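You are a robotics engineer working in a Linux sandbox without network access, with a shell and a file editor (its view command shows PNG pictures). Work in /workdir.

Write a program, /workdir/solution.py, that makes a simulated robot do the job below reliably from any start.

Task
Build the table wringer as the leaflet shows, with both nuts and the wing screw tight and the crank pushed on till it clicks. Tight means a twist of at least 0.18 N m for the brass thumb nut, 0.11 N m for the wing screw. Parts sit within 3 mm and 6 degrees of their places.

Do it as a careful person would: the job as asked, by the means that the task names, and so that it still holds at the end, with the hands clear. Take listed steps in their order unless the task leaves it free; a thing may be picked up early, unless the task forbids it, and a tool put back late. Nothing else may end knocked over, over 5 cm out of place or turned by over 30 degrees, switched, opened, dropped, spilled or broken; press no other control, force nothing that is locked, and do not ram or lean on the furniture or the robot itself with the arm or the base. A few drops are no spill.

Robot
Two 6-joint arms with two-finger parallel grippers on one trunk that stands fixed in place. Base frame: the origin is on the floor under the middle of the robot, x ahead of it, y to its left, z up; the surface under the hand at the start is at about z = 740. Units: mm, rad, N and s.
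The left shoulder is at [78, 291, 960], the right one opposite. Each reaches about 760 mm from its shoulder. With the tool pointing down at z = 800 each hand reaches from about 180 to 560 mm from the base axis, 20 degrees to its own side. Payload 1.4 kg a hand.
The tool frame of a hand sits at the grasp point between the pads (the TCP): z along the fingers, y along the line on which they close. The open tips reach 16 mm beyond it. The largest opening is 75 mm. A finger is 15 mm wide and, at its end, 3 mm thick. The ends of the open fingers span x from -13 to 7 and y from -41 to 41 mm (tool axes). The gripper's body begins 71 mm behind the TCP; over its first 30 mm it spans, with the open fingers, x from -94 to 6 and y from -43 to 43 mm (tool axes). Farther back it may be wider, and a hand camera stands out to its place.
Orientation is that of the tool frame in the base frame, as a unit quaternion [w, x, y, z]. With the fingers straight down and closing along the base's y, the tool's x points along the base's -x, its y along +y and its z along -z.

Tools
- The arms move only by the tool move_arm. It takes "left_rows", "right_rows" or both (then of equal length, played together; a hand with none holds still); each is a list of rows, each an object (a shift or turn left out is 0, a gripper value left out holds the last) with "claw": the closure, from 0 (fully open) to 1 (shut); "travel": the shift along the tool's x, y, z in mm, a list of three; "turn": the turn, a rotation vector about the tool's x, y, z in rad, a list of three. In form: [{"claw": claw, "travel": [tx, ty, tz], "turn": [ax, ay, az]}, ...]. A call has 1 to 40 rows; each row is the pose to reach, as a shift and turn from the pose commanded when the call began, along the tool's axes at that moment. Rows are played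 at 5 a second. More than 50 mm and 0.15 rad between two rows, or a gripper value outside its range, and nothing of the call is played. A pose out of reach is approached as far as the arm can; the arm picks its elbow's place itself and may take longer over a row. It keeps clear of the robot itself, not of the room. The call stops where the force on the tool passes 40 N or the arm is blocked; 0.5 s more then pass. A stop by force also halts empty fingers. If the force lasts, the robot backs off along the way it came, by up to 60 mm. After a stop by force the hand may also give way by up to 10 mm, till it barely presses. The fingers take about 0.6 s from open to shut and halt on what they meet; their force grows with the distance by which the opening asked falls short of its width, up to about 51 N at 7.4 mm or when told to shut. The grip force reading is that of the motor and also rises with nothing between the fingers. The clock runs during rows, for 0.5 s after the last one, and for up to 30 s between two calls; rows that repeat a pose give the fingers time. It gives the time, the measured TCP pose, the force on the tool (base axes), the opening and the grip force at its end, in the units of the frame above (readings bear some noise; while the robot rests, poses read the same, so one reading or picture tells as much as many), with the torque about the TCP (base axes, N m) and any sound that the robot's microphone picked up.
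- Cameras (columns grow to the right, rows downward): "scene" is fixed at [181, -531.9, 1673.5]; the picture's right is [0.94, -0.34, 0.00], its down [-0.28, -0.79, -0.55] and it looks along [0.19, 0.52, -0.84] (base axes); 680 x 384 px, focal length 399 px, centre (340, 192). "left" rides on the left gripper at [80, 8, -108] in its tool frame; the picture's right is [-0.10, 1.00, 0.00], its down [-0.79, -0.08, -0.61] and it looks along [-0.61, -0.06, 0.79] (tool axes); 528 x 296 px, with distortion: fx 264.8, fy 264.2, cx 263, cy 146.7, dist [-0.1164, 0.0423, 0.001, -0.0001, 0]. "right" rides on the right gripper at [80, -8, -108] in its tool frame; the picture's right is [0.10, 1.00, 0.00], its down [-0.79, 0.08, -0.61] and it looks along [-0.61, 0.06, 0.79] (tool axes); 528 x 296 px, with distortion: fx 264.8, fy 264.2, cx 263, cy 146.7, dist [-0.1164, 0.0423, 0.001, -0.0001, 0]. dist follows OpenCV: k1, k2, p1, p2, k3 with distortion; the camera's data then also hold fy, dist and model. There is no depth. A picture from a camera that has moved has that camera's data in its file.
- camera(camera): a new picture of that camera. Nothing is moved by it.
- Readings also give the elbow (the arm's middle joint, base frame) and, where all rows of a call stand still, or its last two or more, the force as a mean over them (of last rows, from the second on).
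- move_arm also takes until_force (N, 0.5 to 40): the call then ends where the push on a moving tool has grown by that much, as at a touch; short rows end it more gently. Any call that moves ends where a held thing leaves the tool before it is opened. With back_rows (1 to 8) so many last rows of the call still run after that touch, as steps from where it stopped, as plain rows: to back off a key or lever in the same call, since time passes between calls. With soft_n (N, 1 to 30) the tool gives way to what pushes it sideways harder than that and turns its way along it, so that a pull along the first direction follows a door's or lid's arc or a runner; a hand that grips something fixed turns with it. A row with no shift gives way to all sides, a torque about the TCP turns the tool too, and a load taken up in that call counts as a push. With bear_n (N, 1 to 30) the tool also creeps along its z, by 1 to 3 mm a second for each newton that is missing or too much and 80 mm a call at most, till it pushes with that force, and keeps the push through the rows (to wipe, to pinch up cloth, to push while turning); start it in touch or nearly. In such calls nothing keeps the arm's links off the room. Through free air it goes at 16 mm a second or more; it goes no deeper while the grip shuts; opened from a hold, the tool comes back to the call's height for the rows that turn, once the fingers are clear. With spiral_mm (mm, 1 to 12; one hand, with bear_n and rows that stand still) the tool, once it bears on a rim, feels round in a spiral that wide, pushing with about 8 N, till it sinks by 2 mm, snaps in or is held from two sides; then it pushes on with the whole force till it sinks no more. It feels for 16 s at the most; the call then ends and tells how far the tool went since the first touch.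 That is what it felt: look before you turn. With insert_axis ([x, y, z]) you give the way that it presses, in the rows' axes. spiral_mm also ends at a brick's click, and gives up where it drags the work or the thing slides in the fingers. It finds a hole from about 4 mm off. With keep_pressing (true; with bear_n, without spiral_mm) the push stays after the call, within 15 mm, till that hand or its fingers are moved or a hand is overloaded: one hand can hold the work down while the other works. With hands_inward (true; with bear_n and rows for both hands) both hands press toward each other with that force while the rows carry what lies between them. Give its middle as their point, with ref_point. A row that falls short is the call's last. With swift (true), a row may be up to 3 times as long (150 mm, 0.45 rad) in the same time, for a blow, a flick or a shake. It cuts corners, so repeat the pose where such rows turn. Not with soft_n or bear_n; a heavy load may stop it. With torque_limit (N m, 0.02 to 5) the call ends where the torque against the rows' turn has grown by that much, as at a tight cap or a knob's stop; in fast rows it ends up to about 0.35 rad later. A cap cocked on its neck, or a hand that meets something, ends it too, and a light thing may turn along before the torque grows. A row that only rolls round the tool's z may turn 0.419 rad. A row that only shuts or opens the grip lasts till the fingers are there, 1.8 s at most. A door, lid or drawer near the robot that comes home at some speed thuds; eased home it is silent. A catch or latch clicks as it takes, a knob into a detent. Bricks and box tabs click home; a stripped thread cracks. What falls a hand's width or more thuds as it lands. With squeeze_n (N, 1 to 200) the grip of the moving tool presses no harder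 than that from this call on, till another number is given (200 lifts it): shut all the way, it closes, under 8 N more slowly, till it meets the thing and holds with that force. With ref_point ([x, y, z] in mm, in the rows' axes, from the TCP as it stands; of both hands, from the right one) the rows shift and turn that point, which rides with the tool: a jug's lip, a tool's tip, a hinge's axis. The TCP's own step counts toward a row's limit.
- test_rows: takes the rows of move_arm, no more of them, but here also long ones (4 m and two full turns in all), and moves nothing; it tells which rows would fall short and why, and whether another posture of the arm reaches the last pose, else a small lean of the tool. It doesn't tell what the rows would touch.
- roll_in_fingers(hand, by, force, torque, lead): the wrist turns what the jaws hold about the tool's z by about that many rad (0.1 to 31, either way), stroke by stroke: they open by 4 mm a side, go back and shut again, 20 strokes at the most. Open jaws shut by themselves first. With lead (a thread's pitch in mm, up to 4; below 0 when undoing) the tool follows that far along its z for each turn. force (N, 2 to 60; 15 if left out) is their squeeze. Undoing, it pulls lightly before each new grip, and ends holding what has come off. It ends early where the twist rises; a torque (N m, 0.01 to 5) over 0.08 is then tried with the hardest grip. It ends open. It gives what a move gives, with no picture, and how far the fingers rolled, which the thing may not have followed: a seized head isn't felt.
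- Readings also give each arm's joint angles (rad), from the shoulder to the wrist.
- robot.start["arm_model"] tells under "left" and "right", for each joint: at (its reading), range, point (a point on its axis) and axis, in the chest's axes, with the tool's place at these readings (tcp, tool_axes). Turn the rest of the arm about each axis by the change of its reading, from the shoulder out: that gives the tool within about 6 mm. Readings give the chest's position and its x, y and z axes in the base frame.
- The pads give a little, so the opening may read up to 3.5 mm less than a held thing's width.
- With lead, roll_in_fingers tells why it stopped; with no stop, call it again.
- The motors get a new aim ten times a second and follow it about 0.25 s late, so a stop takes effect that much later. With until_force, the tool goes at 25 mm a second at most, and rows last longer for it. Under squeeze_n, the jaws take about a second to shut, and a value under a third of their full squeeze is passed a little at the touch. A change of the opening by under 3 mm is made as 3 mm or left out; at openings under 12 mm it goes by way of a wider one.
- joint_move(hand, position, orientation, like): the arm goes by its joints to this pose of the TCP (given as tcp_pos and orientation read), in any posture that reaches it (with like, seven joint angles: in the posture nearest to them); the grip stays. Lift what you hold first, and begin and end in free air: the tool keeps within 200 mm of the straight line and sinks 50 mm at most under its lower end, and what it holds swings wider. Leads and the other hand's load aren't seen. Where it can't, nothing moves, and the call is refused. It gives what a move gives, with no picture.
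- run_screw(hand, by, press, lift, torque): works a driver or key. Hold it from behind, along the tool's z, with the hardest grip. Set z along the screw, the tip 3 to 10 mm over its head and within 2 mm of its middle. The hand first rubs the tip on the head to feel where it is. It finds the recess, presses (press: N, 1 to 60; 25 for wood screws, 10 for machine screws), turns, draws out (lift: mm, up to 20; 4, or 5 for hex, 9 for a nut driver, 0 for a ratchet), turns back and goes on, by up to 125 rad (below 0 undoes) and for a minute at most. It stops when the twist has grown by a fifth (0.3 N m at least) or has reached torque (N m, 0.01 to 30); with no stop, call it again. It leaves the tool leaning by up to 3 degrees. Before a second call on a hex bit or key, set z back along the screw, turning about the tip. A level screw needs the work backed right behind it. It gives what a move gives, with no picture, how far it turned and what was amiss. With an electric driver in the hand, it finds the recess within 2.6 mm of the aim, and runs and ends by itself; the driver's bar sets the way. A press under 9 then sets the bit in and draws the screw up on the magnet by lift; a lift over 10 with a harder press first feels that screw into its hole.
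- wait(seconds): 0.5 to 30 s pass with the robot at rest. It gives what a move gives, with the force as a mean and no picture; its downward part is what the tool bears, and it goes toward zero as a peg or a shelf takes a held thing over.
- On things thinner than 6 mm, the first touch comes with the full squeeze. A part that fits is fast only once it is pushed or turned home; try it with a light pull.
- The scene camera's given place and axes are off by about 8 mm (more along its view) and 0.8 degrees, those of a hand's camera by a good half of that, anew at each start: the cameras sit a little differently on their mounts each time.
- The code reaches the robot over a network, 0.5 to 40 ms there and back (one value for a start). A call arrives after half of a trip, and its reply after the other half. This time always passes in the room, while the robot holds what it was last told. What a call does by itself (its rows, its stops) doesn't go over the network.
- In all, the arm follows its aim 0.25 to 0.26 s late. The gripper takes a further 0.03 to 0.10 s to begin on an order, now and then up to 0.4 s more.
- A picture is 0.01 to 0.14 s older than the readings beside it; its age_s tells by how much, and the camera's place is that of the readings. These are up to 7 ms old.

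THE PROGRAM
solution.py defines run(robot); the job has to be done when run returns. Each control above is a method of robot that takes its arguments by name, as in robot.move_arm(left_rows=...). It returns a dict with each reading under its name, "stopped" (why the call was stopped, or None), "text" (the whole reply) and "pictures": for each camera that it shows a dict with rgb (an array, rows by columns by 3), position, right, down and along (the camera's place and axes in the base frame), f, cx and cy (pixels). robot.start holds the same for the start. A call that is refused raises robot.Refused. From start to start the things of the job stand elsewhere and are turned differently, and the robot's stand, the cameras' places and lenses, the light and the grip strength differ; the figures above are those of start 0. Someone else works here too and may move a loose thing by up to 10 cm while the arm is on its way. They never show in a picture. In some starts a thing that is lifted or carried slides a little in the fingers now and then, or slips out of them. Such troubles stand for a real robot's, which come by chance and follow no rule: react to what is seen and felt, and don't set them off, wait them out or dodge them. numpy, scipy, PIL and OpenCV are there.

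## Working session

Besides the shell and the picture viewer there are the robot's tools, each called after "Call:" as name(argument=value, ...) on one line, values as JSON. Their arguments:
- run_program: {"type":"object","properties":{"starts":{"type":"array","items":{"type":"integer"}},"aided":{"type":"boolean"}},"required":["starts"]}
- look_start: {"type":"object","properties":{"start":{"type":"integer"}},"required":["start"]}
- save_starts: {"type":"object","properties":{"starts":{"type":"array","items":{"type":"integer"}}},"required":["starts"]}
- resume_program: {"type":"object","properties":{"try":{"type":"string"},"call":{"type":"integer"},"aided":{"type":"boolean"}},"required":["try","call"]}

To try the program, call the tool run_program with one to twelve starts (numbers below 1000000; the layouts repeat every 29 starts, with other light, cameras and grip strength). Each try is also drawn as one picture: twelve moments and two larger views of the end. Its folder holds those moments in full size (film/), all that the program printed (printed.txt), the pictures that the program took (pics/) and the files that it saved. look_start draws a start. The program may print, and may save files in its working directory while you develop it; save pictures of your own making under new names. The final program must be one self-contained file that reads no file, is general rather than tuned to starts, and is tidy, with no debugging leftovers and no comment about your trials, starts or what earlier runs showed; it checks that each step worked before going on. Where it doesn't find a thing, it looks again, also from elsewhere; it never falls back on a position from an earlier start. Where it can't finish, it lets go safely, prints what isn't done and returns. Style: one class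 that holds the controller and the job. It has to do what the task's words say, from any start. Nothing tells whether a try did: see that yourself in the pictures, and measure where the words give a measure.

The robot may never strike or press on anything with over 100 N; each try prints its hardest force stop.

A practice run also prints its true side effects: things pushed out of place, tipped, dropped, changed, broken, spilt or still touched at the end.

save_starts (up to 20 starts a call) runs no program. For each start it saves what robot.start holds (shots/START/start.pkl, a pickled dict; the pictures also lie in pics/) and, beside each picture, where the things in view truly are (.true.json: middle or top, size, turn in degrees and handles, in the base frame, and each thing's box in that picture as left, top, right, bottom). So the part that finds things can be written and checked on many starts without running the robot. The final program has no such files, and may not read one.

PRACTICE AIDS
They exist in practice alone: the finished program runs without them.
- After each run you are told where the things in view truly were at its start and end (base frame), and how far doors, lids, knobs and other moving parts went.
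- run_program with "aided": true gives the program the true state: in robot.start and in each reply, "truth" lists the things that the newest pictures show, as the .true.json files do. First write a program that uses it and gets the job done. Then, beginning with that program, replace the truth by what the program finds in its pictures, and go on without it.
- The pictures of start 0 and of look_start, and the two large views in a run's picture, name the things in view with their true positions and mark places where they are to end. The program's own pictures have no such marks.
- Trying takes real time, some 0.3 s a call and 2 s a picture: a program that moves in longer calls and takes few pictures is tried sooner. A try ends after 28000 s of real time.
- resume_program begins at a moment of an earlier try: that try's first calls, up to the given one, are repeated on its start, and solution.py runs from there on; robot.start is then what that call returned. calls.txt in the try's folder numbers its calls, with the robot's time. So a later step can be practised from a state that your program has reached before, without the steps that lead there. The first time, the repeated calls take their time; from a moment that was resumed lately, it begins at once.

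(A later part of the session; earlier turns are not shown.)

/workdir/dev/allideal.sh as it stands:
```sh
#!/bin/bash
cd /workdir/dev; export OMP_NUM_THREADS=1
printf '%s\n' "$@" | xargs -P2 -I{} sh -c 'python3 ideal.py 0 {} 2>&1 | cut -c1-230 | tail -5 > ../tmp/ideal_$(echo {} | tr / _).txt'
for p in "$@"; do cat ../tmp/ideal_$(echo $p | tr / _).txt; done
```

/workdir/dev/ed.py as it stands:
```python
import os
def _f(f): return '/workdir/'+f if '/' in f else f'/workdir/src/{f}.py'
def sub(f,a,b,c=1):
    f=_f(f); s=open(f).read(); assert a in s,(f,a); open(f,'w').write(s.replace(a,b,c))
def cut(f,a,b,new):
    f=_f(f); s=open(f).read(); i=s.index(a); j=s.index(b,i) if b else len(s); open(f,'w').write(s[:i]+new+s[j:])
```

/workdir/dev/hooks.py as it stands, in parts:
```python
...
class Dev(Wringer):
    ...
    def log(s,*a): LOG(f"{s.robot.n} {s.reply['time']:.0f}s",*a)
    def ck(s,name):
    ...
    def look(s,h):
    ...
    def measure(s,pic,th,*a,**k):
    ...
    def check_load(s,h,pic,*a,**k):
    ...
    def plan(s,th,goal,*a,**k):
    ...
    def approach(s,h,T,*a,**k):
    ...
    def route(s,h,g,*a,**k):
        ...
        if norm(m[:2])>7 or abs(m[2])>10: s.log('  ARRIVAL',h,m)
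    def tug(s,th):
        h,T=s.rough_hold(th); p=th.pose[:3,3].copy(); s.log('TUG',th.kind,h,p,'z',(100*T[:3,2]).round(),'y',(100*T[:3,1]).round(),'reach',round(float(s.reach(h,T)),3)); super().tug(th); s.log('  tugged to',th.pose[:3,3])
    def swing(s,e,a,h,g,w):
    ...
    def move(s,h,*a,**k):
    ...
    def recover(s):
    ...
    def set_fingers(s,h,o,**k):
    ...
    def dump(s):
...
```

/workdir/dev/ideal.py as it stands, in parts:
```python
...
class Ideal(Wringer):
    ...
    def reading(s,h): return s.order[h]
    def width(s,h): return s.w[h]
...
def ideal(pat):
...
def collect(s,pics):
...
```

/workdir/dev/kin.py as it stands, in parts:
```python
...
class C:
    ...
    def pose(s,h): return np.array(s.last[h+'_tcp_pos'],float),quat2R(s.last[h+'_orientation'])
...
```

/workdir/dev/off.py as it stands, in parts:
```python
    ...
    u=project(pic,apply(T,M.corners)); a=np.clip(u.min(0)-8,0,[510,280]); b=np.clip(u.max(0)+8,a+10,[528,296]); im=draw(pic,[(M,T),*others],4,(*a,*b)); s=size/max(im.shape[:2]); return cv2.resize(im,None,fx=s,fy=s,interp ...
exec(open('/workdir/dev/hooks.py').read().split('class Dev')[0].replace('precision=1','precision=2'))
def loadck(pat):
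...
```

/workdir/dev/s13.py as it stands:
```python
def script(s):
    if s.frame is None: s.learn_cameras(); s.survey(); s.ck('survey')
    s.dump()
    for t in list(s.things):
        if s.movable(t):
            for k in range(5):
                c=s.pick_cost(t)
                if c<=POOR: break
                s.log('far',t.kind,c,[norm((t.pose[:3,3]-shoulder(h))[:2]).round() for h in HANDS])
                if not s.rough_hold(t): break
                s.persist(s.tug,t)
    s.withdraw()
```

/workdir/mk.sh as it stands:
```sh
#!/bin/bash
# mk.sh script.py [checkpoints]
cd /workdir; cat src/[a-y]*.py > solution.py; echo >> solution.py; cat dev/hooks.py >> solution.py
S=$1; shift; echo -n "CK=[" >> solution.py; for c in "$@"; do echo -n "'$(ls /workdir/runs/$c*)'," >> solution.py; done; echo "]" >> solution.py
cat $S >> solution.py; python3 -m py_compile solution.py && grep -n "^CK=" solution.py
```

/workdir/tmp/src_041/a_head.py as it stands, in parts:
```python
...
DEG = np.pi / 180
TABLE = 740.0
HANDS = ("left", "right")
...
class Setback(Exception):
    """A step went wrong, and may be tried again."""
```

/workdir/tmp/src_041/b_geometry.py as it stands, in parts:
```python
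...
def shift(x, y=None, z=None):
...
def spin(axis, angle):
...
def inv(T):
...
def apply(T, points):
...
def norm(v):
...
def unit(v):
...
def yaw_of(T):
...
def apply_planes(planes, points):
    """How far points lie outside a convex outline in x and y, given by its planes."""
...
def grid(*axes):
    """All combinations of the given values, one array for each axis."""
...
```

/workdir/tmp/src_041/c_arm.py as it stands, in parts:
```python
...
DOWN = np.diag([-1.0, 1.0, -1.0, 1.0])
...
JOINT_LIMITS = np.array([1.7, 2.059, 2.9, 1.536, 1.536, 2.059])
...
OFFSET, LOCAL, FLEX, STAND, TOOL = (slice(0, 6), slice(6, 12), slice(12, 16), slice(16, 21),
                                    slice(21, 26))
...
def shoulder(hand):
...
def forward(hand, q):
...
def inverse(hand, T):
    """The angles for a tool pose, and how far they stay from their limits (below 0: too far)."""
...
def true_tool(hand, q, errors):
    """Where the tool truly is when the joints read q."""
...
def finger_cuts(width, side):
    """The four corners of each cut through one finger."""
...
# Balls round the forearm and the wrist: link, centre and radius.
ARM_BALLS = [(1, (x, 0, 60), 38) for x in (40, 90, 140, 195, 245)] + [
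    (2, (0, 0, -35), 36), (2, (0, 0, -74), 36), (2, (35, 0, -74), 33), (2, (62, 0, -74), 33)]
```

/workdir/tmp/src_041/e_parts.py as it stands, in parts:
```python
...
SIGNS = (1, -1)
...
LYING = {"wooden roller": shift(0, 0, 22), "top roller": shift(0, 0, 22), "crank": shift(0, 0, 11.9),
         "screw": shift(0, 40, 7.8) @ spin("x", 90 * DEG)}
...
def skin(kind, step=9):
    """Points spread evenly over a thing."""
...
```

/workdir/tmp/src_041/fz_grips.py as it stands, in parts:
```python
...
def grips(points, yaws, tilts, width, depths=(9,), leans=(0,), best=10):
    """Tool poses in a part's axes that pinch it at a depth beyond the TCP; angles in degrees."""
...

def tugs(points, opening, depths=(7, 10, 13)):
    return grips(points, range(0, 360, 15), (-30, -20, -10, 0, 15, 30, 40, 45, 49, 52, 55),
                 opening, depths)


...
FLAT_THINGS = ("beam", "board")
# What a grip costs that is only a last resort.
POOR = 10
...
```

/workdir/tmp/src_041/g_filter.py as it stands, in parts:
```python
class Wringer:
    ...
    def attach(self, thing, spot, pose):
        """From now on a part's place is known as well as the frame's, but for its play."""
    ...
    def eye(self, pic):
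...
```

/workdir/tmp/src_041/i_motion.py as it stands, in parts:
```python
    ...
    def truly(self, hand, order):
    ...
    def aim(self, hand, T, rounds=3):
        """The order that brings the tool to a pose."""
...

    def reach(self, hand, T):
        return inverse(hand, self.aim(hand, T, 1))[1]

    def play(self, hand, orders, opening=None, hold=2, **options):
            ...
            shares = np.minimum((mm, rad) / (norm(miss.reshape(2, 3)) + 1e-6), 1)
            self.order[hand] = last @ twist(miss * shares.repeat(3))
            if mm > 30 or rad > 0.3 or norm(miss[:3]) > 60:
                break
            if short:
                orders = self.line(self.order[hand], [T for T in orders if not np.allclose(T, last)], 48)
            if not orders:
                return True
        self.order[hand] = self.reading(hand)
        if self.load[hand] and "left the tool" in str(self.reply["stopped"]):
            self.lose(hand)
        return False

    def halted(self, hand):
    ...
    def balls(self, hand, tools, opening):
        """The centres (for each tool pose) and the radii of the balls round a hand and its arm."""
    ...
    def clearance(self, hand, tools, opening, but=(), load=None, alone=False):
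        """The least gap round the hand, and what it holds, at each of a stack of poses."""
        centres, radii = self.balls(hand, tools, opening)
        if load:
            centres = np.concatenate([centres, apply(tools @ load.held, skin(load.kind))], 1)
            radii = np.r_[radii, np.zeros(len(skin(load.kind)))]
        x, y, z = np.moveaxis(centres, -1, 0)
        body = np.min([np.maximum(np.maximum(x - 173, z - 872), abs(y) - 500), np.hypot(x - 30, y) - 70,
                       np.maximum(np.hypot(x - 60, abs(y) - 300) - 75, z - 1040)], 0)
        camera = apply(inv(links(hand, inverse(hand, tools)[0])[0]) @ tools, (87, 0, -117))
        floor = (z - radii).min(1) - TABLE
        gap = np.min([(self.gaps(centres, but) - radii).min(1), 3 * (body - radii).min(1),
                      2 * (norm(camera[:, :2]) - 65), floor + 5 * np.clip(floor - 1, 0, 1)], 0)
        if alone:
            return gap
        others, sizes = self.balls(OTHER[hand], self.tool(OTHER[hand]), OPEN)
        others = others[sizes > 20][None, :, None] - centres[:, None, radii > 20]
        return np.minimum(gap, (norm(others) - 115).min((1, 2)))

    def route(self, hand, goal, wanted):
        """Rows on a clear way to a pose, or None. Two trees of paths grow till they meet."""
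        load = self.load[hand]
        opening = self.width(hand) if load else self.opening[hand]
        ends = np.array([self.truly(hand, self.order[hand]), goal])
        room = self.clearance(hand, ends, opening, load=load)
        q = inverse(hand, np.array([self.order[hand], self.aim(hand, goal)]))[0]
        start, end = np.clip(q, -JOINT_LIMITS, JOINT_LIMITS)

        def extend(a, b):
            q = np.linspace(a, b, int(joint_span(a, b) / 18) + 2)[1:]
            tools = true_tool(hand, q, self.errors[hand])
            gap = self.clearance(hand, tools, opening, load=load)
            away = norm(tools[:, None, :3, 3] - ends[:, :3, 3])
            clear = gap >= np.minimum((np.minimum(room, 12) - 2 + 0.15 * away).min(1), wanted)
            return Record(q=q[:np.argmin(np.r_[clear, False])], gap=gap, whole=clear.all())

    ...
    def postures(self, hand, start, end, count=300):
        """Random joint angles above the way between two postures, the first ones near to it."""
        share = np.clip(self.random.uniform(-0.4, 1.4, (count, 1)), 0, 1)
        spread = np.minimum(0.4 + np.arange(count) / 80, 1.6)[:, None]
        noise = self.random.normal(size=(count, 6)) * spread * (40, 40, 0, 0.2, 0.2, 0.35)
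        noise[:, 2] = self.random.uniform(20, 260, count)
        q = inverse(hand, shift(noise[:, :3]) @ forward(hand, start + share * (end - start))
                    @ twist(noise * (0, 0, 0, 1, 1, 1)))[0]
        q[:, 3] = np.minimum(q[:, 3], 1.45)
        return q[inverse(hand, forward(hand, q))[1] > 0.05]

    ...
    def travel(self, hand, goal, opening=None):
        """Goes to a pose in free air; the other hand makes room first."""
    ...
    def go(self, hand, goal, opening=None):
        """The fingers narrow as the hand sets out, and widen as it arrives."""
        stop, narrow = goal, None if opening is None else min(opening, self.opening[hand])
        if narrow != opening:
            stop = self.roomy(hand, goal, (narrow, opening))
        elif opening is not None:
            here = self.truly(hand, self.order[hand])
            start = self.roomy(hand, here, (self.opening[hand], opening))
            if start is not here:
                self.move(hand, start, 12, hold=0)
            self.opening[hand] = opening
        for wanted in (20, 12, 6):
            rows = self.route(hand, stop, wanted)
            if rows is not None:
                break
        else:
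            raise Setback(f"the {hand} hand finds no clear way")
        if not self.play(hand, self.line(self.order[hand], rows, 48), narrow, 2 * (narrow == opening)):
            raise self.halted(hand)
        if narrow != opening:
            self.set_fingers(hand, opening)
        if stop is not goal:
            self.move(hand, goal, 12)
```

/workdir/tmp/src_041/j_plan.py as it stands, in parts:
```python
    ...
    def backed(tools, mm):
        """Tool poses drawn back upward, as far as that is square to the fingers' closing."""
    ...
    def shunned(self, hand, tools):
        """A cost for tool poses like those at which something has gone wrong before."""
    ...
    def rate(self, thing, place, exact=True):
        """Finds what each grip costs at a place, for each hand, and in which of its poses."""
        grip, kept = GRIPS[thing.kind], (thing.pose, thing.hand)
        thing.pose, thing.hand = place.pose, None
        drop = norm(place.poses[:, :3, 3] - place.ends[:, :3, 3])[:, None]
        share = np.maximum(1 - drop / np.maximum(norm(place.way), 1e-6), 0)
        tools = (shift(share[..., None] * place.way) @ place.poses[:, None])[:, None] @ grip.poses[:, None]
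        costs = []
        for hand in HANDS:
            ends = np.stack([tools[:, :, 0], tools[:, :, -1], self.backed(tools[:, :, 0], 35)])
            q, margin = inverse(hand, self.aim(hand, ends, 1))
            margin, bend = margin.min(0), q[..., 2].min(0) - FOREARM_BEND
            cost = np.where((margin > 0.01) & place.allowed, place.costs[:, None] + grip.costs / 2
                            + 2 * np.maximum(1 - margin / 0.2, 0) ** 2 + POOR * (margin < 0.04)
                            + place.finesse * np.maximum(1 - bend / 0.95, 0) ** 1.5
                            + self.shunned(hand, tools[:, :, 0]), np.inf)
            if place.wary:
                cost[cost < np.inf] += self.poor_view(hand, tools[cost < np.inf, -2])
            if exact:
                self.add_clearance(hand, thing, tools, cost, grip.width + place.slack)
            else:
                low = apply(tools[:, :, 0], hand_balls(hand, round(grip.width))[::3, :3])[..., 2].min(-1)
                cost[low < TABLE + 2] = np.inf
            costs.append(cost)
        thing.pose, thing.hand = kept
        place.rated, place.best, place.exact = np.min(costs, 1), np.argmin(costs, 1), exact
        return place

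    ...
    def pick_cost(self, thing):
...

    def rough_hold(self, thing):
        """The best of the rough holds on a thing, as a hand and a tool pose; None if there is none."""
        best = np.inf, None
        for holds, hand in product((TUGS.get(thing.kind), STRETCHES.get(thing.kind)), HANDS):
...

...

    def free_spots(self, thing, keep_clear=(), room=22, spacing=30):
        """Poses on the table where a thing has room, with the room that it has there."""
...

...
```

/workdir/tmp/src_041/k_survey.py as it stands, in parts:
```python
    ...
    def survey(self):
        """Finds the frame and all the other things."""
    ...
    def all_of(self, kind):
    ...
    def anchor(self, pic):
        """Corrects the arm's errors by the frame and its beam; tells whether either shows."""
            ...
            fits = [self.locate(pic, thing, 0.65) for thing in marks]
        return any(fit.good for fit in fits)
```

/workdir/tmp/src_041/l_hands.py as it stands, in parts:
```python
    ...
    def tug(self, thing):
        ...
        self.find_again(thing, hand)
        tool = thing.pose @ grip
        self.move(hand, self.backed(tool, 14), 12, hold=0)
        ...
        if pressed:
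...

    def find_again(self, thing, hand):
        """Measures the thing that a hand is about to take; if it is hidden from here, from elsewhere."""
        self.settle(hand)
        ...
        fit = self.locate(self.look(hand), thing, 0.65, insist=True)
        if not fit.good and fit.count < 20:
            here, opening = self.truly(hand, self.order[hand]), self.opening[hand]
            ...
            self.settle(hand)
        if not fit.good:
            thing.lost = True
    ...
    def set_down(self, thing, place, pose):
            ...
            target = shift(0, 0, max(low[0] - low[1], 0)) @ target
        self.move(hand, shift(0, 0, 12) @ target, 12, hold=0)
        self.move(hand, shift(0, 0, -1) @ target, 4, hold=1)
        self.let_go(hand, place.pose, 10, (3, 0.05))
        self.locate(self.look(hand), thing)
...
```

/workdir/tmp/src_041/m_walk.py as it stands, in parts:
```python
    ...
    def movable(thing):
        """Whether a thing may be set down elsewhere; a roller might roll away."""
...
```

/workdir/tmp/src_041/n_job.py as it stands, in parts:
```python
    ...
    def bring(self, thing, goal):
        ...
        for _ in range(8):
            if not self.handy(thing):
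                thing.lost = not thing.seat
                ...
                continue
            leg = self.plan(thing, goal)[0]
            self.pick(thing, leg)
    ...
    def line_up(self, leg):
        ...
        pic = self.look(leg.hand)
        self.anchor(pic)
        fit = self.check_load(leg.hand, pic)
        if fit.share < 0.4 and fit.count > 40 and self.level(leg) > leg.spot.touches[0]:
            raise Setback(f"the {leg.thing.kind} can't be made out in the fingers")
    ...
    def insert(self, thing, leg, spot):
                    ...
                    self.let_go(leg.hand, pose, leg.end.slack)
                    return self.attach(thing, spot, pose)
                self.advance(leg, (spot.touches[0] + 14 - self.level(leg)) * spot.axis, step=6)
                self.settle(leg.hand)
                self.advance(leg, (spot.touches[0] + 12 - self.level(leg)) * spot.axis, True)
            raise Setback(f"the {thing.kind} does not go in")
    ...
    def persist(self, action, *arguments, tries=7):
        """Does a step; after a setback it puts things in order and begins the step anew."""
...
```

```bash
cd /workdir; cat > tmp/e1.py <<'E'
from ed import *
# --- joint limits on the true angles
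sub('i_motion','''    def reach(self, hand, T):
        return inverse(hand, self.aim(hand, T, 1))[1]
''','''    def posture(self, hand, T):
        """The angles that a pose needs, and how far they stay from their limits, as read and truly."""
        q, margin = inverse(hand, self.aim(hand, T, 1))
        return q, np.minimum(margin, (JOINT_LIMITS - abs(q + self.errors[hand][OFFSET])).min(-1))

    def reach(self, hand, T):
        return self.posture(hand, T)[1]
''')
sub('j_plan','q, margin = inverse(hand, self.aim(hand, ends, 1))','q, margin = self.posture(hand, ends)')
sub('i_motion','''        q[:, 3] = np.minimum(q[:, 3], 1.45)
        return q[inverse(hand, forward(hand, q))[1] > 0.05]''','''        q[:, 3] = np.minimum(q[:, 3], 1.45 - max(self.errors[hand][3], 0))
        return q[self.reach(hand, true_tool(hand, q, self.errors[hand])) > 0.05]''')
# --- hard stops
sub('i_motion','''        self.order[hand] = self.reading(hand)
        if self.load[hand] and "left''','''        self.order[hand] = self.reading(hand)
        if "passed its limit" in str(self.reply["stopped"]):
            self.jolted.add(hand)
        if self.load[hand] and "left''')
sub('n_job','''                    return self.attach(thing, spot, pose)
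''','''                    return self.attach(thing, spot, pose)
                if leg.hand in self.jolted:
                    break
''')
sub('n_job','''        self.anchor(pic)
        fit = self.check_load(leg.hand, pic)
''','''        if not self.anchor(pic) and self.misplaced(pic):
            self.jolted.add(leg.hand)
            raise Setback("the frame is not where it was")
        fit = self.check_load(leg.hand, pic)
''')
sub('k_survey','''        return any(fit.good for fit in fits)
''','''        return any(fit.good for fit in fits)

    def misplaced(self, pic):
        """Whether much of the frame should show in a picture, and does not."""
        fit = self.measure(pic, self.frame)
        return fit.count > 120 and fit.share < 0.3
''')
sub('l_hands','''        self.move(hand, shift(0, 0, 12) @ target, 12, hold=0)
        self.move(hand, shift(0, 0, -1) @ target, 4, hold=1)
''','''        if not self.move(hand, shift(0, 0, 12) @ target, 12, hold=0):
            raise self.halted(hand)
        self.move(hand, shift(0, 0, -1) @ target, 4, hold=1)
''')
sub('l_hands','if not fit.good and fit.count < 20:','if not fit.good:')
sub('l_hands','if it is hidden from here, from elsewhere','failing that, from elsewhere')
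# --- clearance
sub('c_arm','''ARM_BALLS = [(1, (x, 0, 60), 38) for x in (40, 90, 140, 195, 245)] + [
''','''ARM_BALLS = [(1, (x, 0, 60), 40) for x in (40, 90, 140, 195)] + [
    (1, (245, 20, 60), 38), (1, (245, -20, 60), 38),
''')
sub('i_motion','floor = (z - radii).min(1) - TABLE','floor = (z - np.minimum(radii, 13)).min(1) - TABLE')
sub('i_motion','''    def route(self, hand, goal, wanted):
        """Rows on a clear way to a pose, or None. Two trees of paths grow till they meet."""''',
'''    def route(self, hand, goal, wanted):
        """Rows on a clear way to a pose, or None. Two trees of paths grow till they meet.

        Away from both ends the gap has to grow to the one wanted, the faster the wider that is."""''')
sub('i_motion','- 2 + 0.15 * away)','- 2 + wanted / 50 * away)')
sub('i_motion','for wanted in (20, 12, 6):','for wanted in (22, 13, 6):')
# --- rough holds
cut('fz_grips','def tugs(','# What a grip costs','''def tugs(points, opening, overs=(3, 6), corner=0):
    """Tool poses with the fingertips as low as some points, and reaching more or less far over them.

    On a square thing with corners this far out, they bite before they reach its middle."""
    k, yaw, tilt, over = grid(range(len(points)), range(0, 360, 10),
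                              (-30, -20, -10, 0, 15, 30, 40, 45, 49, 52, 54, 56, 58), overs)
    tilted = spin("y", -tilt * DEG) @ DOWN
    tips, bite = apply(tilted, finger_cuts(0, 1)[0]), over + corner * np.sin(abs(45 - yaw % 90) * DEG)
    poses = (shift(np.array(points)[k]) @ spin("z", yaw * DEG)
             @ shift(over - tips[..., 0].max(1), 0, -tips[..., 2].min(1)) @ tilted)
    costs = ((tilt - 10) / 45) ** 2 + 9 * np.maximum(1 - bite / 9, 0) ** 2 + abs(over - 6) / 15
    return Record(poses=poses[bite >= 3], costs=costs[bite >= 3], width=opening)


def pinches(heights, opening, corner=0):
    return tugs([(0, 0, z) for z in heights], opening, np.arange(-9, 10, 2), corner)


# Rough holds on things as they lie, for those that are out of the reach of all proper grips. The
# flat ones are not pinched, but drawn along under the fingertips.
TUGS = {
    "pan": tugs([(x, y, 6) for s in SIGNS for x, y in ((87.5 * s, 0), (0, 48.6 * s))], 30),
    "bearing": pinches((3, 6), 50, 18), "block": pinches((8, 13), 50, 18), "nut": pinches((3, 6), 45),
    "collar": pinches((2.5,), 38), "guide": pinches((5, 10), 40),
    "spring": tugs([(x, 0, 3) for x in (-45, 0, 45)], 34),
    "screw": tugs([(0, 10, 2.5), (0, -8, 2.5)], 74),
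    "crank": tugs([(10, 0, 3), (15, 30, 3), (45, 60, 3)], 48),
    "beam": tugs([(x, y, 23) for x in (-70, -30, 30, 70) for y in (-12, 0, 12)], 24, (6,)),
    "board": tugs([(x, y, 19) for x in (-40, -20, 0, 20, 40) for y in (-12, 0, 12)], 24, (6,)),
}
FLAT_THINGS = ("beam", "board")
''')
cut('j_plan','    def rough_hold(','    def free_spots(','''    def rough_holds(self, thing, hand):
        """The better rough holds of a hand on a thing, each as its cost, the hand and its pose."""
        holds, found = TUGS[thing.kind], []
        tools = thing.pose @ inv(LYING.get(thing.kind, np.eye(4))) @ holds.poses
        margin = self.reach(hand, np.stack([tools, self.backed(tools, 35)])).min(0)
        costs = holds.costs + 3 * np.maximum(1 - margin / 0.12, 0) ** 2 + self.shunned(hand, tools)
        order = np.argsort(np.where(margin > 0.01, costs, np.inf))[:(margin > 0.01).sum()]
        for chunk in np.array_split(order, len(order) // 150 + 1):
            if len(chunk) and len(found) < 80:
                gaps = np.min([self.clearance(hand, self.backed(tools[chunk], mm), holds.width, alone=True)
                               for mm in (0, 15, 35)], 0)
                found += [(costs[k] + 3 * max(1 - gap / 7, 0) ** 2, hand, tools[k])
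                          for k, gap in zip(chunk, gaps) if gap > 1]
        return found

    def tug_ways(self, thing, hand, tool, lift):
        """The better shifts along the table that a roughly held thing has room for, with their costs."""
        length, heading = grid(np.arange(30, 241, 30), np.arange(24) * 15 * DEG)
        ways = np.c_[length * np.cos(heading), length * np.sin(heading), 0 * length]
        steps = shift(ways[:, None] * np.r_[1:9, 8][:, None] / 8 + np.outer(np.arange(9) < 8, (0, 0, lift)))
        points = apply(thing.pose, skin(thing.kind, 16))
        room = self.gaps(apply(steps, points).reshape(-1, len(points), 3), [thing]).min(1).reshape(-1, 9)
        now, away = self.gaps(points[None], [thing]).min(), norm(steps[..., :3, 3])
        good = (room > np.minimum(now - 2 + away / 10, 18)).all(1) & (room[:, -1] > 15)
        good &= apply_planes(self.table, apply(steps[:, -1], points)).max(1) < -10
        good &= self.reach(hand, steps @ tool).min(1) > 0.01
        spans = norm(apply(steps[:, -1] @ thing.pose, thing.model.middle)[:, :2] - shoulder(hand)[:2])
        wish = np.maximum(abs(spans - 370) - 90, 0) / 25 + length / 150 - np.minimum(room[:, -1], 45) / 30
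        order, found = np.argsort(np.where(good, wish, np.inf))[:good.sum()], []
        for k in order:
            if len(found) < 16:
                gap = self.clearance(hand, steps[k] @ tool, TUGS[thing.kind].width, [thing], alone=True)
                if (gap > np.minimum(away[k] / 10, 6)).all():
                    found.append((wish[k], ways[k]))
        return found

    def rough_hold(self, thing):
        """The best rough hold by which a thing can be moved, with its ways; None if there is none."""
        if thing.kind not in TUGS or thing.seat:
            return None
        holds, tried = [hold for hand in HANDS for hold in self.rough_holds(thing, hand)], []
        for _, hand, tool in sorted(holds, key=lambda hold: hold[0]):
            if len(tried) < 5 and all(norm((tool - other)[:3, :3].ravel()) > 0.3 for other in tried):
                tried.append(tool)
                for lift in (0,) if thing.model.radius > 70 else (7, 55):
                    ways = self.tug_ways(thing, hand, tool, lift)
                    if ways:
                        return Record(hand=hand, tool=tool, lift=lift, ways=ways)
        return None

    def handy(self, thing):
        """Whether a hand can get hold of a thing in some way."""
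        return np.isfinite(self.pick_cost(thing)) or self.rough_hold(thing) is not None

    def cost_there(self, thing, way):
        """What picking a thing up would cost once it has been shifted."""
        kept, thing.pose = thing.pose, shift(way) @ thing.pose
        cost, thing.pose = self.pick_cost(thing), kept
        return cost

''')
cut('l_hands','    def tug(','    def find_again(','''    def tug(self, thing, hold):
        """Brings a thing that has no proper grip to a better place, by a rough hold."""
        hand, opening, grip = hold.hand, TUGS[thing.kind].width, inv(thing.pose) @ hold.tool
        way = min(hold.ways, key=lambda way: way[0] + min(self.cost_there(thing, way[1]), 8))[1]
        self.travel(hand, self.backed(hold.tool, 35), opening)
        self.find_again(thing, hand)
        tool, up = thing.pose @ grip, np.array([0, 0, hold.lift])
        self.move(hand, self.backed(tool, 14), 12, hold=0)
        self.approach(hand, tool, 1.8, 2)
        self.mishaps[hand].append(tool)
        if thing.kind in FLAT_THINGS:
            tool = shift(0, 0, -21) @ tool
        else:
            self.set_fingers(hand, 0, squeeze_n=20)
        if self.width(hand) > 0.6 or thing.kind == "pan":
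            self.move(hand, shift([up, way + up, way]) @ tool, (6, 8, 6))
            thing.pose = shift(way) @ thing.pose
        self.set_fingers(hand, opening, squeeze_n=200)
        self.move(hand, self.backed(self.tool(hand), np.array([[15], [70]])), (6, 15))
        thing.lost = True
        self.collect([self.look(hand)])
        self.recover()

''')
cut('n_job','            if not self.handy(thing):','            leg = self.plan(thing, goal)[0]','''            cost = self.pick_cost(thing)
            hold = self.rough_hold(thing) if cost > POOR else None
            if hold:
                self.tug(thing, hold)
                continue
            if np.isinf(cost):
                thing.lost = not thing.seat
                raise Setback(f"the {thing.kind} is out of reach")
''')
sub('dev/hooks.py','''    def tug(s,th):
        h,T=s.rough_hold(th); p''','''    def tug(s,th,hold):
        h,T=hold.hand,hold.tool; p''')
sub('dev/hooks.py',"round(float(s.reach(h,T)),3)); super().tug(th);","round(float(s.reach(h,T)),3),'lift',hold.lift,'tip',apply(inv(th.pose)@T,[1,0,16])); s.verb=1\n        try: super().tug(th,hold)\n        finally: s.verb=0\n       ")
sub('dev/s13.py','''                if not s.rough_hold(t): break
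                s.persist(s.tug,t)''','''                hold=s.rough_hold(t)
                if not hold: break
                try: s.recover(); s.tug(t,hold)
                except Setback as e: s.log('SETBACK',e); s.recover()''')
E
PYTHONPATH=dev python3 tmp/e1.py; sed -n 76,83p dev/hooks.py; cat dev/ideal.py | head -60
cat > dev/far.py <<'E'
exec(open('/workdir/dev/off.py').read())
import os
L={}
for f in sorted(glob.glob('/workdir/runs/*/ck*survey.pkl')):
    r=f.split('/')[-2]; L[int(r.split('start')[1])%29]=r
for lay in sorted(L):
    if len(sys.argv)>1 and str(lay) not in sys.argv[1:]: continue
    s=loadck(L[lay]+'/ck*survey')
    for t in s.things:
        if s.movable(t):
            c=s.pick_cost(t)
            if c>POOR:
                t0=time.time(); h=s.rough_hold(t); t0=time.time()-t0
                d=min(norm((apply(t.pose,t.model.middle)-shoulder(k))[:2]) for k in HANDS)
                if h:
                    T=h.tool; hd=unit(T[:3,2]*(1,1,0)+1e-9); over=max((apply(T,finger_cuts(0,1)[0])-t.pose[:3,3])@hd)
                    w=min(h.ways,key=lambda way: way[0]+min(s.cost_there(t,way[1]),8))[1]
                    print(lay,L[lay],t.kind,f'd {d:.0f} c {c:.0f}',h.hand,f'tilt {np.degrees(np.arccos(-T[2,2])):.0f} over {over:.0f} yaw {yaw_of(inv(t.pose)@T)/DEG%90:.0f} reach {s.reach(h.hand,T):.3f} gap {s.clearance(h.hand,T[None],TUGS[t.kind].width,alone=True)[0]:.1f} lift {h.lift} ways {len(h.ways)}',w.round(),f'then {s.cost_there(t,w):.1f} cpu {t0:.1f}',flush=True)
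                else: print(lay,L[lay],t.kind,f'd {d:.0f} c {c:.0f} NONE cpu {t0:.1f}',flush=True)
E
export OMP_NUM_THREADS=1; time python3 dev/far.py
```

```text
        if norm(m[:2])>7 or abs(m[2])>10: s.log('  ARRIVAL',h,m)
    def tug(s,th,hold):
        h,T=hold.hand,hold.tool; p=th.pose[:3,3].copy(); s.log('TUG',th.kind,h,p,'z',(100*T[:3,2]).round(),'y',(100*T[:3,1]).round(),'reach',round(float(s.reach(h,T)),3),'lift',hold.lift,'tip',apply(inv(th.pose)@T,[1,0,16])); s.verb=1
        try: super().tug(th,hold)
        finally: s.verb=0
        s.log('  tugged to',th.pose[:3,3])
    def swing(s,e,a,h,g,w):
        want=s.frame.pose@swinging(e,a,1.); s.log('SWING',e,round(a/DEG),h,w,dd(g)); super().swing(e,a,h,g,w); s.log('  frame',s.frame.pose[:2,3],round(yaw_of(s.frame.pose)/DEG),'miss',dd(inv(want)@s.frame.pose)); s.ck('swing')
"""the job's planning on an ideal robot"""
from off import *
RG=np.random.default_rng(int(__import__("os").environ.get("SEED",0)))
class Ideal(Wringer):
    T=0;N=0;V=True
    def say(s,*a):
        if s.V: print(f'{s.T:.0f}s cpu{time.process_time():.0f}',*a,flush=True)
    def reading(s,h): return s.order[h]
    def width(s,h): return s.w[h]
    def play(s,h,orders,opening=None,hold=2,**o):
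        orders=list(orders); v=untwist(inv(np.array([s.order[h]]+orders[:-1]))@np.array(orders))
        if not o.get('swift'): assert norm(v[:,:3]).max()<50 and norm(v[:,3:]).max()<.15,v
        m=inverse(h,np.array(orders))[1].min()
        if m<0: s.say('OUT OF REACH',m,sys._getframe(2).f_code.co_name)
        s.order[h]=orders[-1]; s.T+=.2*(len(orders)+hold)+.5; s.N+=1
        if opening is not None: s.opening[h]=opening; s.w[h]=max(opening,s.expect_w); s.T+=.5
        return True
    def look(s,h): return Record(hand=h)
    def locate(s,*a,**k): return Record(good=True,share=1,count=99)
    def check_load(s,*a,**k): return Record(good=True,share=1,count=99)
    def pick(s,th,leg):
        s.expect_w=GRIPS[th.kind].width; s.picks+=1; return super().pick(th,leg)
    def swing(s,e,a,h,g,w):
        s.expect_w=w; s.say('swing',e,round(a/DEG),h,w); s.swings+=1; super().swing(e,a,h,g,w); s.frame.pose=s.frame.pose@flat(*RG.normal(size=3)*(6,6,.035),0); s.say('  frame',s.frame.pose[:2,3].round(),round(yaw_of(s.frame.pose)/DEG))
    def plan(s,th,goal,*a,**k):
        try: L=super().plan(th,goal,*a,**k)
        except Setback:
            a=s.rate(th,s.resting(th,th.pose)); b=s.rate(th,s.resting(th,th.pose),False)
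            near=sorted((round(float(norm((o.pose-th.pose)[:2,3]))),o.kind) for o in s.things if o is not th)[:2]
            print('  FAIL',th.kind,'at',th.pose[:3,3].round(),round(yaw_of(th.pose)/DEG),'start',a.rated.min(1),'reach only',b.rated.min(1),'goal',goal.rated.min(1),near,'frame',s.frame.pose[:2,3].round(),round(yaw_of(s.frame.pose)/DEG)); raise
        g=GRIPS[th.kind]; o=''
        for l in L:
            k=norm((g.poses-l.grip).reshape(-1,16)).argmin(); o+=f' [{l.hand} {l.cost:.1f} t{g.tilts[k]} l{g.leans[k]} -> {l.end.poses[l.last][:3,3].round()}]'
        s.say('plan',th.kind,th.pose[:2,3].round(),o); return L
    def walks(s,*b):
        t=time.time(); W=super().walks(*b); s.say('walks',len(W),f'{time.time()-t:.1f}s',*[(round(w.cost,1),[(int(e),round(a/DEG)) for e,a in w.swings],[t.kind for t in w.in_way],w.pose[:2,3].round(),round(yaw_of(w.pose)/DEG)) for w in W[:1]]); return W
def ideal(pat):
    s=loadck(pat); s.__class__=Ideal; s.w=dict(s.opening); s.expect_w=0; s.picks=s.swings=0; s.reply={'stopped':None,'left_force':[0,0,0],'right_force':[0,0,0]}
    for t in s.things: t.__dict__.setdefault('sits',bool(t.seat)); t.unsure=False
    s.bearable=POOR; s.clicked=False; s.mishaps={h:[] for h in HANDS}
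    if not s.all_of('leaflet'): s.add_thing('leaflet',flat(788,-57,0))
    return s
def click_home(s,c,sp):
    if s.pushing(c,sp) is None: raise Setback('no push')
Ideal.click_home=click_home
def gauge(s,pic,th,h): return h[0]*th.seat.axis,True
Ideal.gauge=gauge
def collect(s,pics):
    for t in s.things: t.lost=False
Ideal.collect=collect
def tug(s,th):
    s.expect_w=20; p=th.pose; s.picks+=1
    try: Wringer.tug(s,th)
    except Setback: print('  FAIL tug',th.kind,p[:2,3].round(),round(yaw_of(p)/DEG),'frame',s.frame.pose[:2,3].round(),round(yaw_of(s.frame.pose)/DEG)); raise
    print('  tug',th.kind,p[:2,3].round(),th.pose[:2,3].round(),flush=True)
Ideal.tug=tug
def tighten(s,th,sp):
    w=s.turning(th,sp); s.say('  turning',w and (w.hand,round(w.arc/DEG),round(w.merit))); th.pose=s.frame.pose@sp.pose
Ideal.tighten=tighten
def whole(pat,V=True):
0 025_start58 board d 557 c inf right tilt 30 over 18 yaw 10 reach 0.315 gap 7.5 lift 0 ways 16 [ -8. -29.   0.] then inf cpu 0.4
1 038_start88 screw d 572 c inf right tilt 30 over 37 yaw 60 reach 0.241 gap 8.0 lift 7 ways 16 [-62. 232.   0.] then 1.2 cpu 0.2
4 041_start149 nut d 709 c inf right tilt 54 over 7 yaw 0 reach 0.022 gap 9.2 lift 7 ways 12 [-30.   0.   0.] then inf cpu 0.3
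4 041_start149 bearing d 689 c inf left tilt 54 over 1 yaw 70 reach 0.090 gap 5.8 lift 7 ways 3 [-15. -26.   0.] then inf cpu 0.5
5 040_start121 block d 565 c inf right tilt 30 over 7 yaw 70 reach 0.323 gap 5.8 lift 7 ways 10 [-15. -26.   0.] then 0.1 cpu 0.7
6 040_start122 beam d 220 c inf left tilt 15 over 76 yaw 20 reach 0.514 gap 7.2 lift 0 ways 3 [  8. -29.   0.] then 0.0 cpu 0.7
6 040_start122 screw d 552 c inf right tilt 30 over 6 yaw 60 reach 0.342 gap 7.4 lift 7 ways 16 [-120. -208.    0.] then 1.2 cpu 0.2
7 040_start123 beam d 293 c inf left tilt 0 over 6 yaw 23 reach 0.561 gap 6.9 lift 0 ways 3 [ 0. 30.  0.] then inf cpu 0.8
7 040_start123 bearing d 219 c 12 left tilt 15 over 5 yaw 80 reach 0.243 gap 8.2 lift 7 ways 8 [21. 21.  0.] then 0.7 cpu 0.7
8 040_start124 board d 584 c 13 left tilt 30 over -35 yaw 30 reach 0.281 gap 7.5 lift 0 ways 12 [ -8. -29.   0.] then 0.4 cpu 0.4
8 040_start124 screw d 676 c inf right tilt 49 over -25 yaw 77 reach 0.154 gap 8.0 lift 7 ways 16 [-120. -208.    0.] then 1.2 cpu 0.2
9 038_start96 block d 521 c inf left tilt 15 over 5 yaw 10 reach 0.201 gap 10.4 lift 7 ways 16 [-60.   0.   0.] then 0.0 cpu 0.4
9 038_start96 screw d 622 c inf right tilt 40 over 37 yaw 25 reach 0.218 gap 7.8 lift 7 ways 16 [-120. -208.    0.] then 1.2 cpu 0.2
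10 041_start155 beam d 190 c inf left tilt 15 over 38 yaw 20 reach 0.262 gap 7.2 lift 0 ways 16 [ 52. -30.   0.] then 0.0 cpu 0.5
10 041_start155 screw d 247 c 13 left tilt 15 over -31 yaw 51 reach 0.477 gap 7.7 lift 7 ways 16 [30. 52.  0.] then 1.2 cpu 0.5
11 041_start156 board d 661 c inf right tilt 40 over -19 yaw 70 reach 0.138 gap 7.5 lift 0 ways 16 [-208. -120.    0.] then 0.0 cpu 0.3
12 041_start157 board d 516 c 12 right tilt 15 over 10 yaw 50 reach 0.235 gap 7.2 lift 0 ways 7 [ -0. -60.   0.] then 1.2 cpu 0.3
12 041_start157 board d 670 c inf right tilt 40 over -35 yaw 60 reach 0.146 gap 7.5 lift 0 ways 16 [-58. -16.   0.] then 0.4 cpu 0.3
12 041_start157 screw d 550 c inf right tilt 30 over 6 yaw 60 reach 0.424 gap 7.4 lift 7 ways 16 [-87.  23.   0.] then 1.2 cpu 0.2
12 041_start157 collar d 678 c inf NONE cpu 0.1
14 041_start159 block d 614 c inf right tilt 40 over 5 yaw 10 reach 0.304 gap 8.5 lift 7 ways 16 [-45. -78.   0.] then inf cpu 0.3
14 041_start159 bearing d 541 c inf left tilt 30 over 5 yaw 80 reach 0.517 gap 7.7 lift 7 ways 16 [-60.   0.   0.] then 0.0 cpu 0.4
14 041_start159 bearing d 594 c inf left tilt 30 over 7 yaw 20 reach 0.173 gap 7.3 lift 7 ways 12 [ -8. -29.   0.] then 0.4 cpu 0.7
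15 041_start160 board d 633 c 12 right tilt 40 over -35 yaw 10 reach 0.199 gap 7.5 lift 0 ways 16 [-52. -30.   0.] then 0.2 cpu 0.4
17 040_start133 screw d 608 c inf right tilt 30 over -18 yaw 0 reach 0.174 gap 8.0 lift 7 ways 16 [-120.    0.    0.] then 1.2 cpu 0.2
18 036_start76 bearing d 213 c inf left tilt 15 over 5 yaw 10 reach 0.235 gap 8.2 lift 7 ways 16 [16. 58.  0.] then 0.1 cpu 0.7
19 036_start77 beam d 231 c inf left tilt 0 over 65 yaw 27 reach 0.389 gap 6.9 lift 0 ways 7 [ -0. -60.   0.] then inf cpu 0.9
20 036_start78 screw d 332 c inf right tilt 15 over 43 yaw 31 reach 0.806 gap 7.7 lift 7 ways 4 [-60.   0.   0.] then 2.0 cpu 0.5
21 036_start79 bearing d 554 c inf left tilt 30 over 5 yaw 80 reach 0.408 gap 8.5 lift 7 ways 16 [-75. 130.   0.] then 0.0 cpu 0.6
22 036_start80 board d 560 c inf right tilt 30 over 6 yaw 20 reach 0.357 gap 7.5 lift 0 ways 16 [-26.  15.   0.] then inf cpu 0.3
22 036_start80 screw d 576 c inf right tilt 30 over 6 yaw 30 reach 0.261 gap 7.4 lift 7 ways 16 [-145.  -39.    0.] then 1.2 cpu 0.2
22 036_start80 bearing d 639 c inf NONE cpu 1.2
23 036_start81 bearing d 594 c inf left tilt 30 over 7 yaw 10 reach 0.155 gap 9.2 lift 7 ways 15 [-42.  42.   0.] then 3.0 cpu 0.4
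25 040_start112 beam d 163 c inf left tilt 0 over -13 yaw 69 reach 0.427 gap 6.9 lift 0 ways 14 [ 42. -42.   0.] then 0.0 cpu 0.7
25 040_start112 block d 221 c inf left tilt 10 over 4 yaw 50 reach 0.501 gap 4.8 lift 7 ways 5 [15. 26.  0.] then 0.2 cpu 3.0
25 040_start112 block d 572 c inf right tilt 30 over 9 yaw 70 reach 0.227 gap 7.0 lift 7 ways 7 [ 0. 30.  0.] then 0.1 cpu 1.7
28 041_start144 screw d 518 c inf right tilt 15 over 34 yaw 15 reach 0.223 gap 7.4 lift 7 ways 16 [-52.  30.   0.] then inf cpu 0.2
28 041_start144 bearing d 679 c inf left tilt 45 over 1 yaw 30 reach 0.030 gap 2.3 lift 7 ways 5 [-30.   0.   0.] then inf cpu 0.5
28 041_start144 block d 734 c inf right tilt 58 over -7 yaw 10 reach 0.018 gap 7.2 lift 7 ways 10 [-150.    0.    0.] then 0.1 cpu 0.3
real	0m56.695s
user	0m55.251s
sys	0m0.624s
```

```bash
cd /workdir; export OMP_NUM_THREADS=1; cat > tmp/q2.py <<'E'
exec(open('/workdir/dev/off.py').read())
for r,kind in (('041_start157','collar'),('036_start80','bearing')):
    s=loadck(r+'/ck*survey')
    print(r,s.errors['right'][:6],s.errors['right'][STAND])
    t=max(s.all_of(kind),key=s.pick_cost)
    print(t.pose[:3,3],[(o.kind,(o.pose[:2,3]).round()) for o in s.things if norm((o.pose-t.pose)[:2,3])<230])
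    g=TUGS[kind]; T=t.pose@g.poses
    for h in HANDS:
        m=s.reach(h,np.stack([T,s.backed(T,35)])).min(0); ok=np.flatnonzero(m>.01); print(h,len(ok),m.max())
        if len(ok):
            gap=np.array([s.clearance(h,s.backed(T[ok],mm),g.width,alone=True) for mm in (0,15,35)])
            for k in np.argsort(-gap.min(0))[:6]:
                c,rad=s.balls(h,T[ok[k]][None],g.width); gg=s.gaps(c)[0]-rad; j=gg.argmin()
                print('  tilt',round(np.degrees(np.arccos(-T[ok[k],2,2]))),'cost',round(g.costs[ok[k]],1),'m',round(m[ok[k]],3),gap[:,k],'ball',j,rad[j],c[0,j].round(),round(gg[j],1))
E
python3 tmp/q2.py
```

```text
041_start157 [ 0.01 -0.01 -0.02 -0.06 -0.02  0.01] [-11.91  -0.46  -1.52   0.01  -0.01]
[ 718.4  -137.86  740.  ] [('frame', array([577., -91.])), ('leaflet', array([789., -72.])), ('board', array([ 575., -316.])), ('guide', array([ 682., -258.])), ('collar', array([ 718., -138.]))]
left 0 -0.36862577736508
right 112 0.2613458784282083
  tilt 52 cost 5.1 m 0.048 [-13.65  -7.27   1.35] ball 312 21.0 [ 561. -118.  761.] -13.7
  tilt 52 cost 2.7 m 0.036 [-13.65  -6.98   1.6 ] ball 312 21.0 [ 563. -119.  761.] -13.7
  tilt 52 cost 1.4 m 0.024 [-13.65  -6.58   1.94] ball 312 21.0 [ 565. -119.  761.] -13.7
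  tilt 52 cost 1.1 m 0.012 [-13.65  -6.19   2.29] ball 312 21.0 [ 567. -119.  761.] -13.7
  tilt 52 cost 5.1 m 0.017 [-17.66 -15.5   -5.14] ball 317 38.0 [ 572. -201.  944.] -17.7
  tilt 54 cost 1.2 m 0.023 [-17.74 -18.56  -9.99] ball 319 36.0 [ 601. -216.  916.] -17.7
036_start80 [-0.01 -0.01  0.   -0.    0.02  0.03] [-1.    3.22 -1.13 -0.   -0.01]
[673.91 121.15 740.  ] [('frame', array([520.,  46.])), ('leaflet', array([739., -46.])), ('top roller', array([658., 346.])), ('nut', array([648.,  46.])), ('bearing', array([674., 121.]))]
left 930 0.6171654692111894
  tilt 40 cost 0.8 m 0.01 [ 6.75 11.16 23.6 ] ball 312 21.0 [583. 247. 796.] 6.8
  tilt 40 cost 0.8 m 0.012 [ 5.62 11.   21.05] ball 312 21.0 [583. 247. 793.] 5.6
  tilt 40 cost 0.9 m 0.02 [ 5.07 11.16 23.6 ] ball 312 21.0 [582. 248. 796.] 5.1
  tilt 45 cost 2.8 m 0.013 [ 4.24  4.55 12.71] ball 299 9.0 [597. 109. 815.] 4.2
  tilt 45 cost 2.8 m 0.011 [ 4.24  5.39 14.98] ball 299 9.0 [597. 109. 818.] 4.2
  tilt 40 cost 0.9 m 0.022 [ 4.05 11.   21.05] ball 312 21.0 [582. 248. 793.] 4.0
right 0 -0.02448840037846215
```

```bash
cd /workdir; export OMP_NUM_THREADS=1; cat > tmp/e2.py <<'E'
from ed import *
sub('dev/ideal.py','def tug(s,th):','def tug(s,th,hold):')
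sub('dev/ideal.py','Wringer.tug(s,th)','Wringer.tug(s,th,hold)')
sub('dev/ideal.py','Ideal.collect=collect','Ideal.collect=collect\nIdeal.misplaced=lambda s,p: False')
sub('dev/s13.py','    s.dump()\n','    s.persist(s.place_frame); s.ck("placed")\n')
E
PYTHONPATH=dev python3 tmp/e2.py; time dev/allideal.sh '041_start149/ck*survey' '041_start144/ck*survey' '041_start157/ck*survey' '036_start80/ck*survey'
```

```text
  tug bearing [730. 208.] [700. 156.]
  tug bearing [700. 156.] [679. 177.]
  tug bearing [679. 177.] [658. 156.]
  tug nut [ 767. -350.] [ 560. -470.]
1158s cpu92 041_start14 done picks 2 35 swings 2 calls 665 [433.  13.] -133
  tug bearing [701.  75.] [616. -10.]
  tug block [ 793. -260.] [ 643. -260.]
  tug screw [ 549. -305.] [ 497. -275.]
  tug screw [ 497. -275.] [ 468. -267.]
1236s cpu175 041_start14 done picks 3 35 swings 5 calls 696 [395. 120.] -137
  tug screw [ 549. -524.] [ 523. -539.]
  tug screw [ 523. -539.] [ 549. -524.]
  tug screw [ 549. -524.] [ 528. -545.]
  tug screw [ 528. -545.] [ 549. -524.]
041_start157/ck*survey SETBACK the screw does not get nearer to its place
  tug bearing [674. 121.] [616. 137.]
  tug screw [ 627. -450.] [ 482. -489.]
  tug board [ 618. -257.] [ 489. -182.]
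1181s cpu87 036_start80 done picks 3 33 swings 3 calls 658 [407.  55.] -120
real	4m31.719s
user	8m48.:00s
sys	0m2.891s
```

```bash
cd /workdir; export OMP_NUM_THREADS=1; cat > tmp/e3.py <<'E'
from ed import *
sub('j_plan','''        order, found = np.argsort(np.where(good, wish, np.inf))[:good.sum()], []
        for k in order:
            if len(found) < 16:
''','''        wish += self.shunned(hand, steps[:, -1] @ tool) + lift / 18
        order, found = np.argsort(np.where(good, wish, np.inf))[:good.sum()], []
        for k in order:
            if len(found) < 12:
''')
sub('j_plan','found.append((wish[k], ways[k]))','found.append(Record(cost=wish[k], way=ways[k], up=np.array([0, 0, lift])))')
sub('j_plan','The better shifts along the table that a roughly held thing has room for, with their costs.','The better shifts along the table that a roughly held thing has room for.')
cut('j_plan','                for lift in (0,) if','        return None\n\n    def handy','''                ways = [way for lift in ((0,) if thing.model.radius > 70 else (7, 55))
                        for way in self.tug_ways(thing, hand, tool, lift)]
                if ways:
                    return Record(hand=hand, tool=tool, ways=ways)
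''')
sub('l_hands','''        way = min(hold.ways, key=lambda way: way[0] + min(self.cost_there(thing, way[1]), 8))[1]
''','''        best = min(hold.ways, key=lambda way: way.cost + min(self.cost_there(thing, way.way), 8))
''')
sub('l_hands','tool, up = thing.pose @ grip, np.array([0, 0, hold.lift])','tool = thing.pose @ grip')
sub('l_hands','''shift([up, way + up, way]) @ tool, (6, 8, 6))
            thing.pose = shift(way) @ thing.pose''','''shift([best.up, best.way + best.up, best.way]) @ tool, (6, 8, 6))
            thing.pose = shift(best.way) @ thing.pose''')
sub('dev/hooks.py',"'lift',hold.lift,","")
E
PYTHONPATH=dev python3 tmp/e3.py; grep -n "def tug_ways" -A42 src/j_plan.py | tail -28; time dev/allideal.sh '041_start149/ck*survey' '041_start157/ck*survey'
```

```text
144-        for k in order:
145-            if len(found) < 12:
146-                gap = self.clearance(hand, steps[k] @ tool, TUGS[thing.kind].width, [thing], alone=True)
147-                if (gap > np.minimum(away[k] / 10, 6)).all():
148-                    found.append(Record(cost=wish[k], way=ways[k], up=np.array([0, 0, lift])))
149-        return found
150-
151-    def rough_hold(self, thing):
152-        """The best rough hold by which a thing can be moved, with its ways; None if there is none."""
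153-        if thing.kind not in TUGS or thing.seat:
154-            return None
155-        holds, tried = [hold for hand in HANDS for hold in self.rough_holds(thing, hand)], []
156-        for _, hand, tool in sorted(holds, key=lambda hold: hold[0]):
157-            if len(tried) < 5 and all(norm((tool - other)[:3, :3].ravel()) > 0.3 for other in tried):
158-                tried.append(tool)
159-                ways = [way for lift in ((0,) if thing.model.radius > 70 else (7, 55))
160-                        for way in self.tug_ways(thing, hand, tool, lift)]
161-                if ways:
162-                    return Record(hand=hand, tool=tool, ways=ways)
163-        return None
164-
165-    def handy(self, thing):
166-        """Whether a hand can get hold of a thing in some way."""
167-        return np.isfinite(self.pick_cost(thing)) or self.rough_hold(thing) is not None
168-
169-    def cost_there(self, thing, way):
170-        """What picking a thing up would cost once it has been shifted."""
171-        kept, thing.pose = thing.pose, shift(way) @ thing.pose
  tug bearing [730. 208.] [700. 156.]
  tug bearing [700. 156.] [679. 177.]
  tug bearing [679. 177.] [499. 177.]
  tug nut [ 767. -350.] [ 560. -470.]
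1171s cpu72 041_start14 done picks 2 35 swings 2 calls 664 [433.  13.] -133
  FAIL wooden roller at [567. 229. 770.] -108 start [0.17  inf] reach only [0.  2.5] goal [inf 0.1] [(41, 'cradle'), (82, 'top roller')] frame [ 453. -182.] -136
  tug collar [ 718. -138.] [ 549. -308.]
  tug screw [ 536. -574.] [ 536. -364.]
  tug board [ 719. -419.] [ 511. -539.]
1371s cpu201 041_start15 done picks 8 38 swings 9 calls 777 [407. -97.] -120
real	3m23.939s
user	4m31.529s
sys	0m2.288s
```

```bash
cd /workdir; ./mk.sh dev/s13.py; python3 -c "import ast;ast.parse(open('solution.py').read())"
```

```text
2991:CK=[]
```

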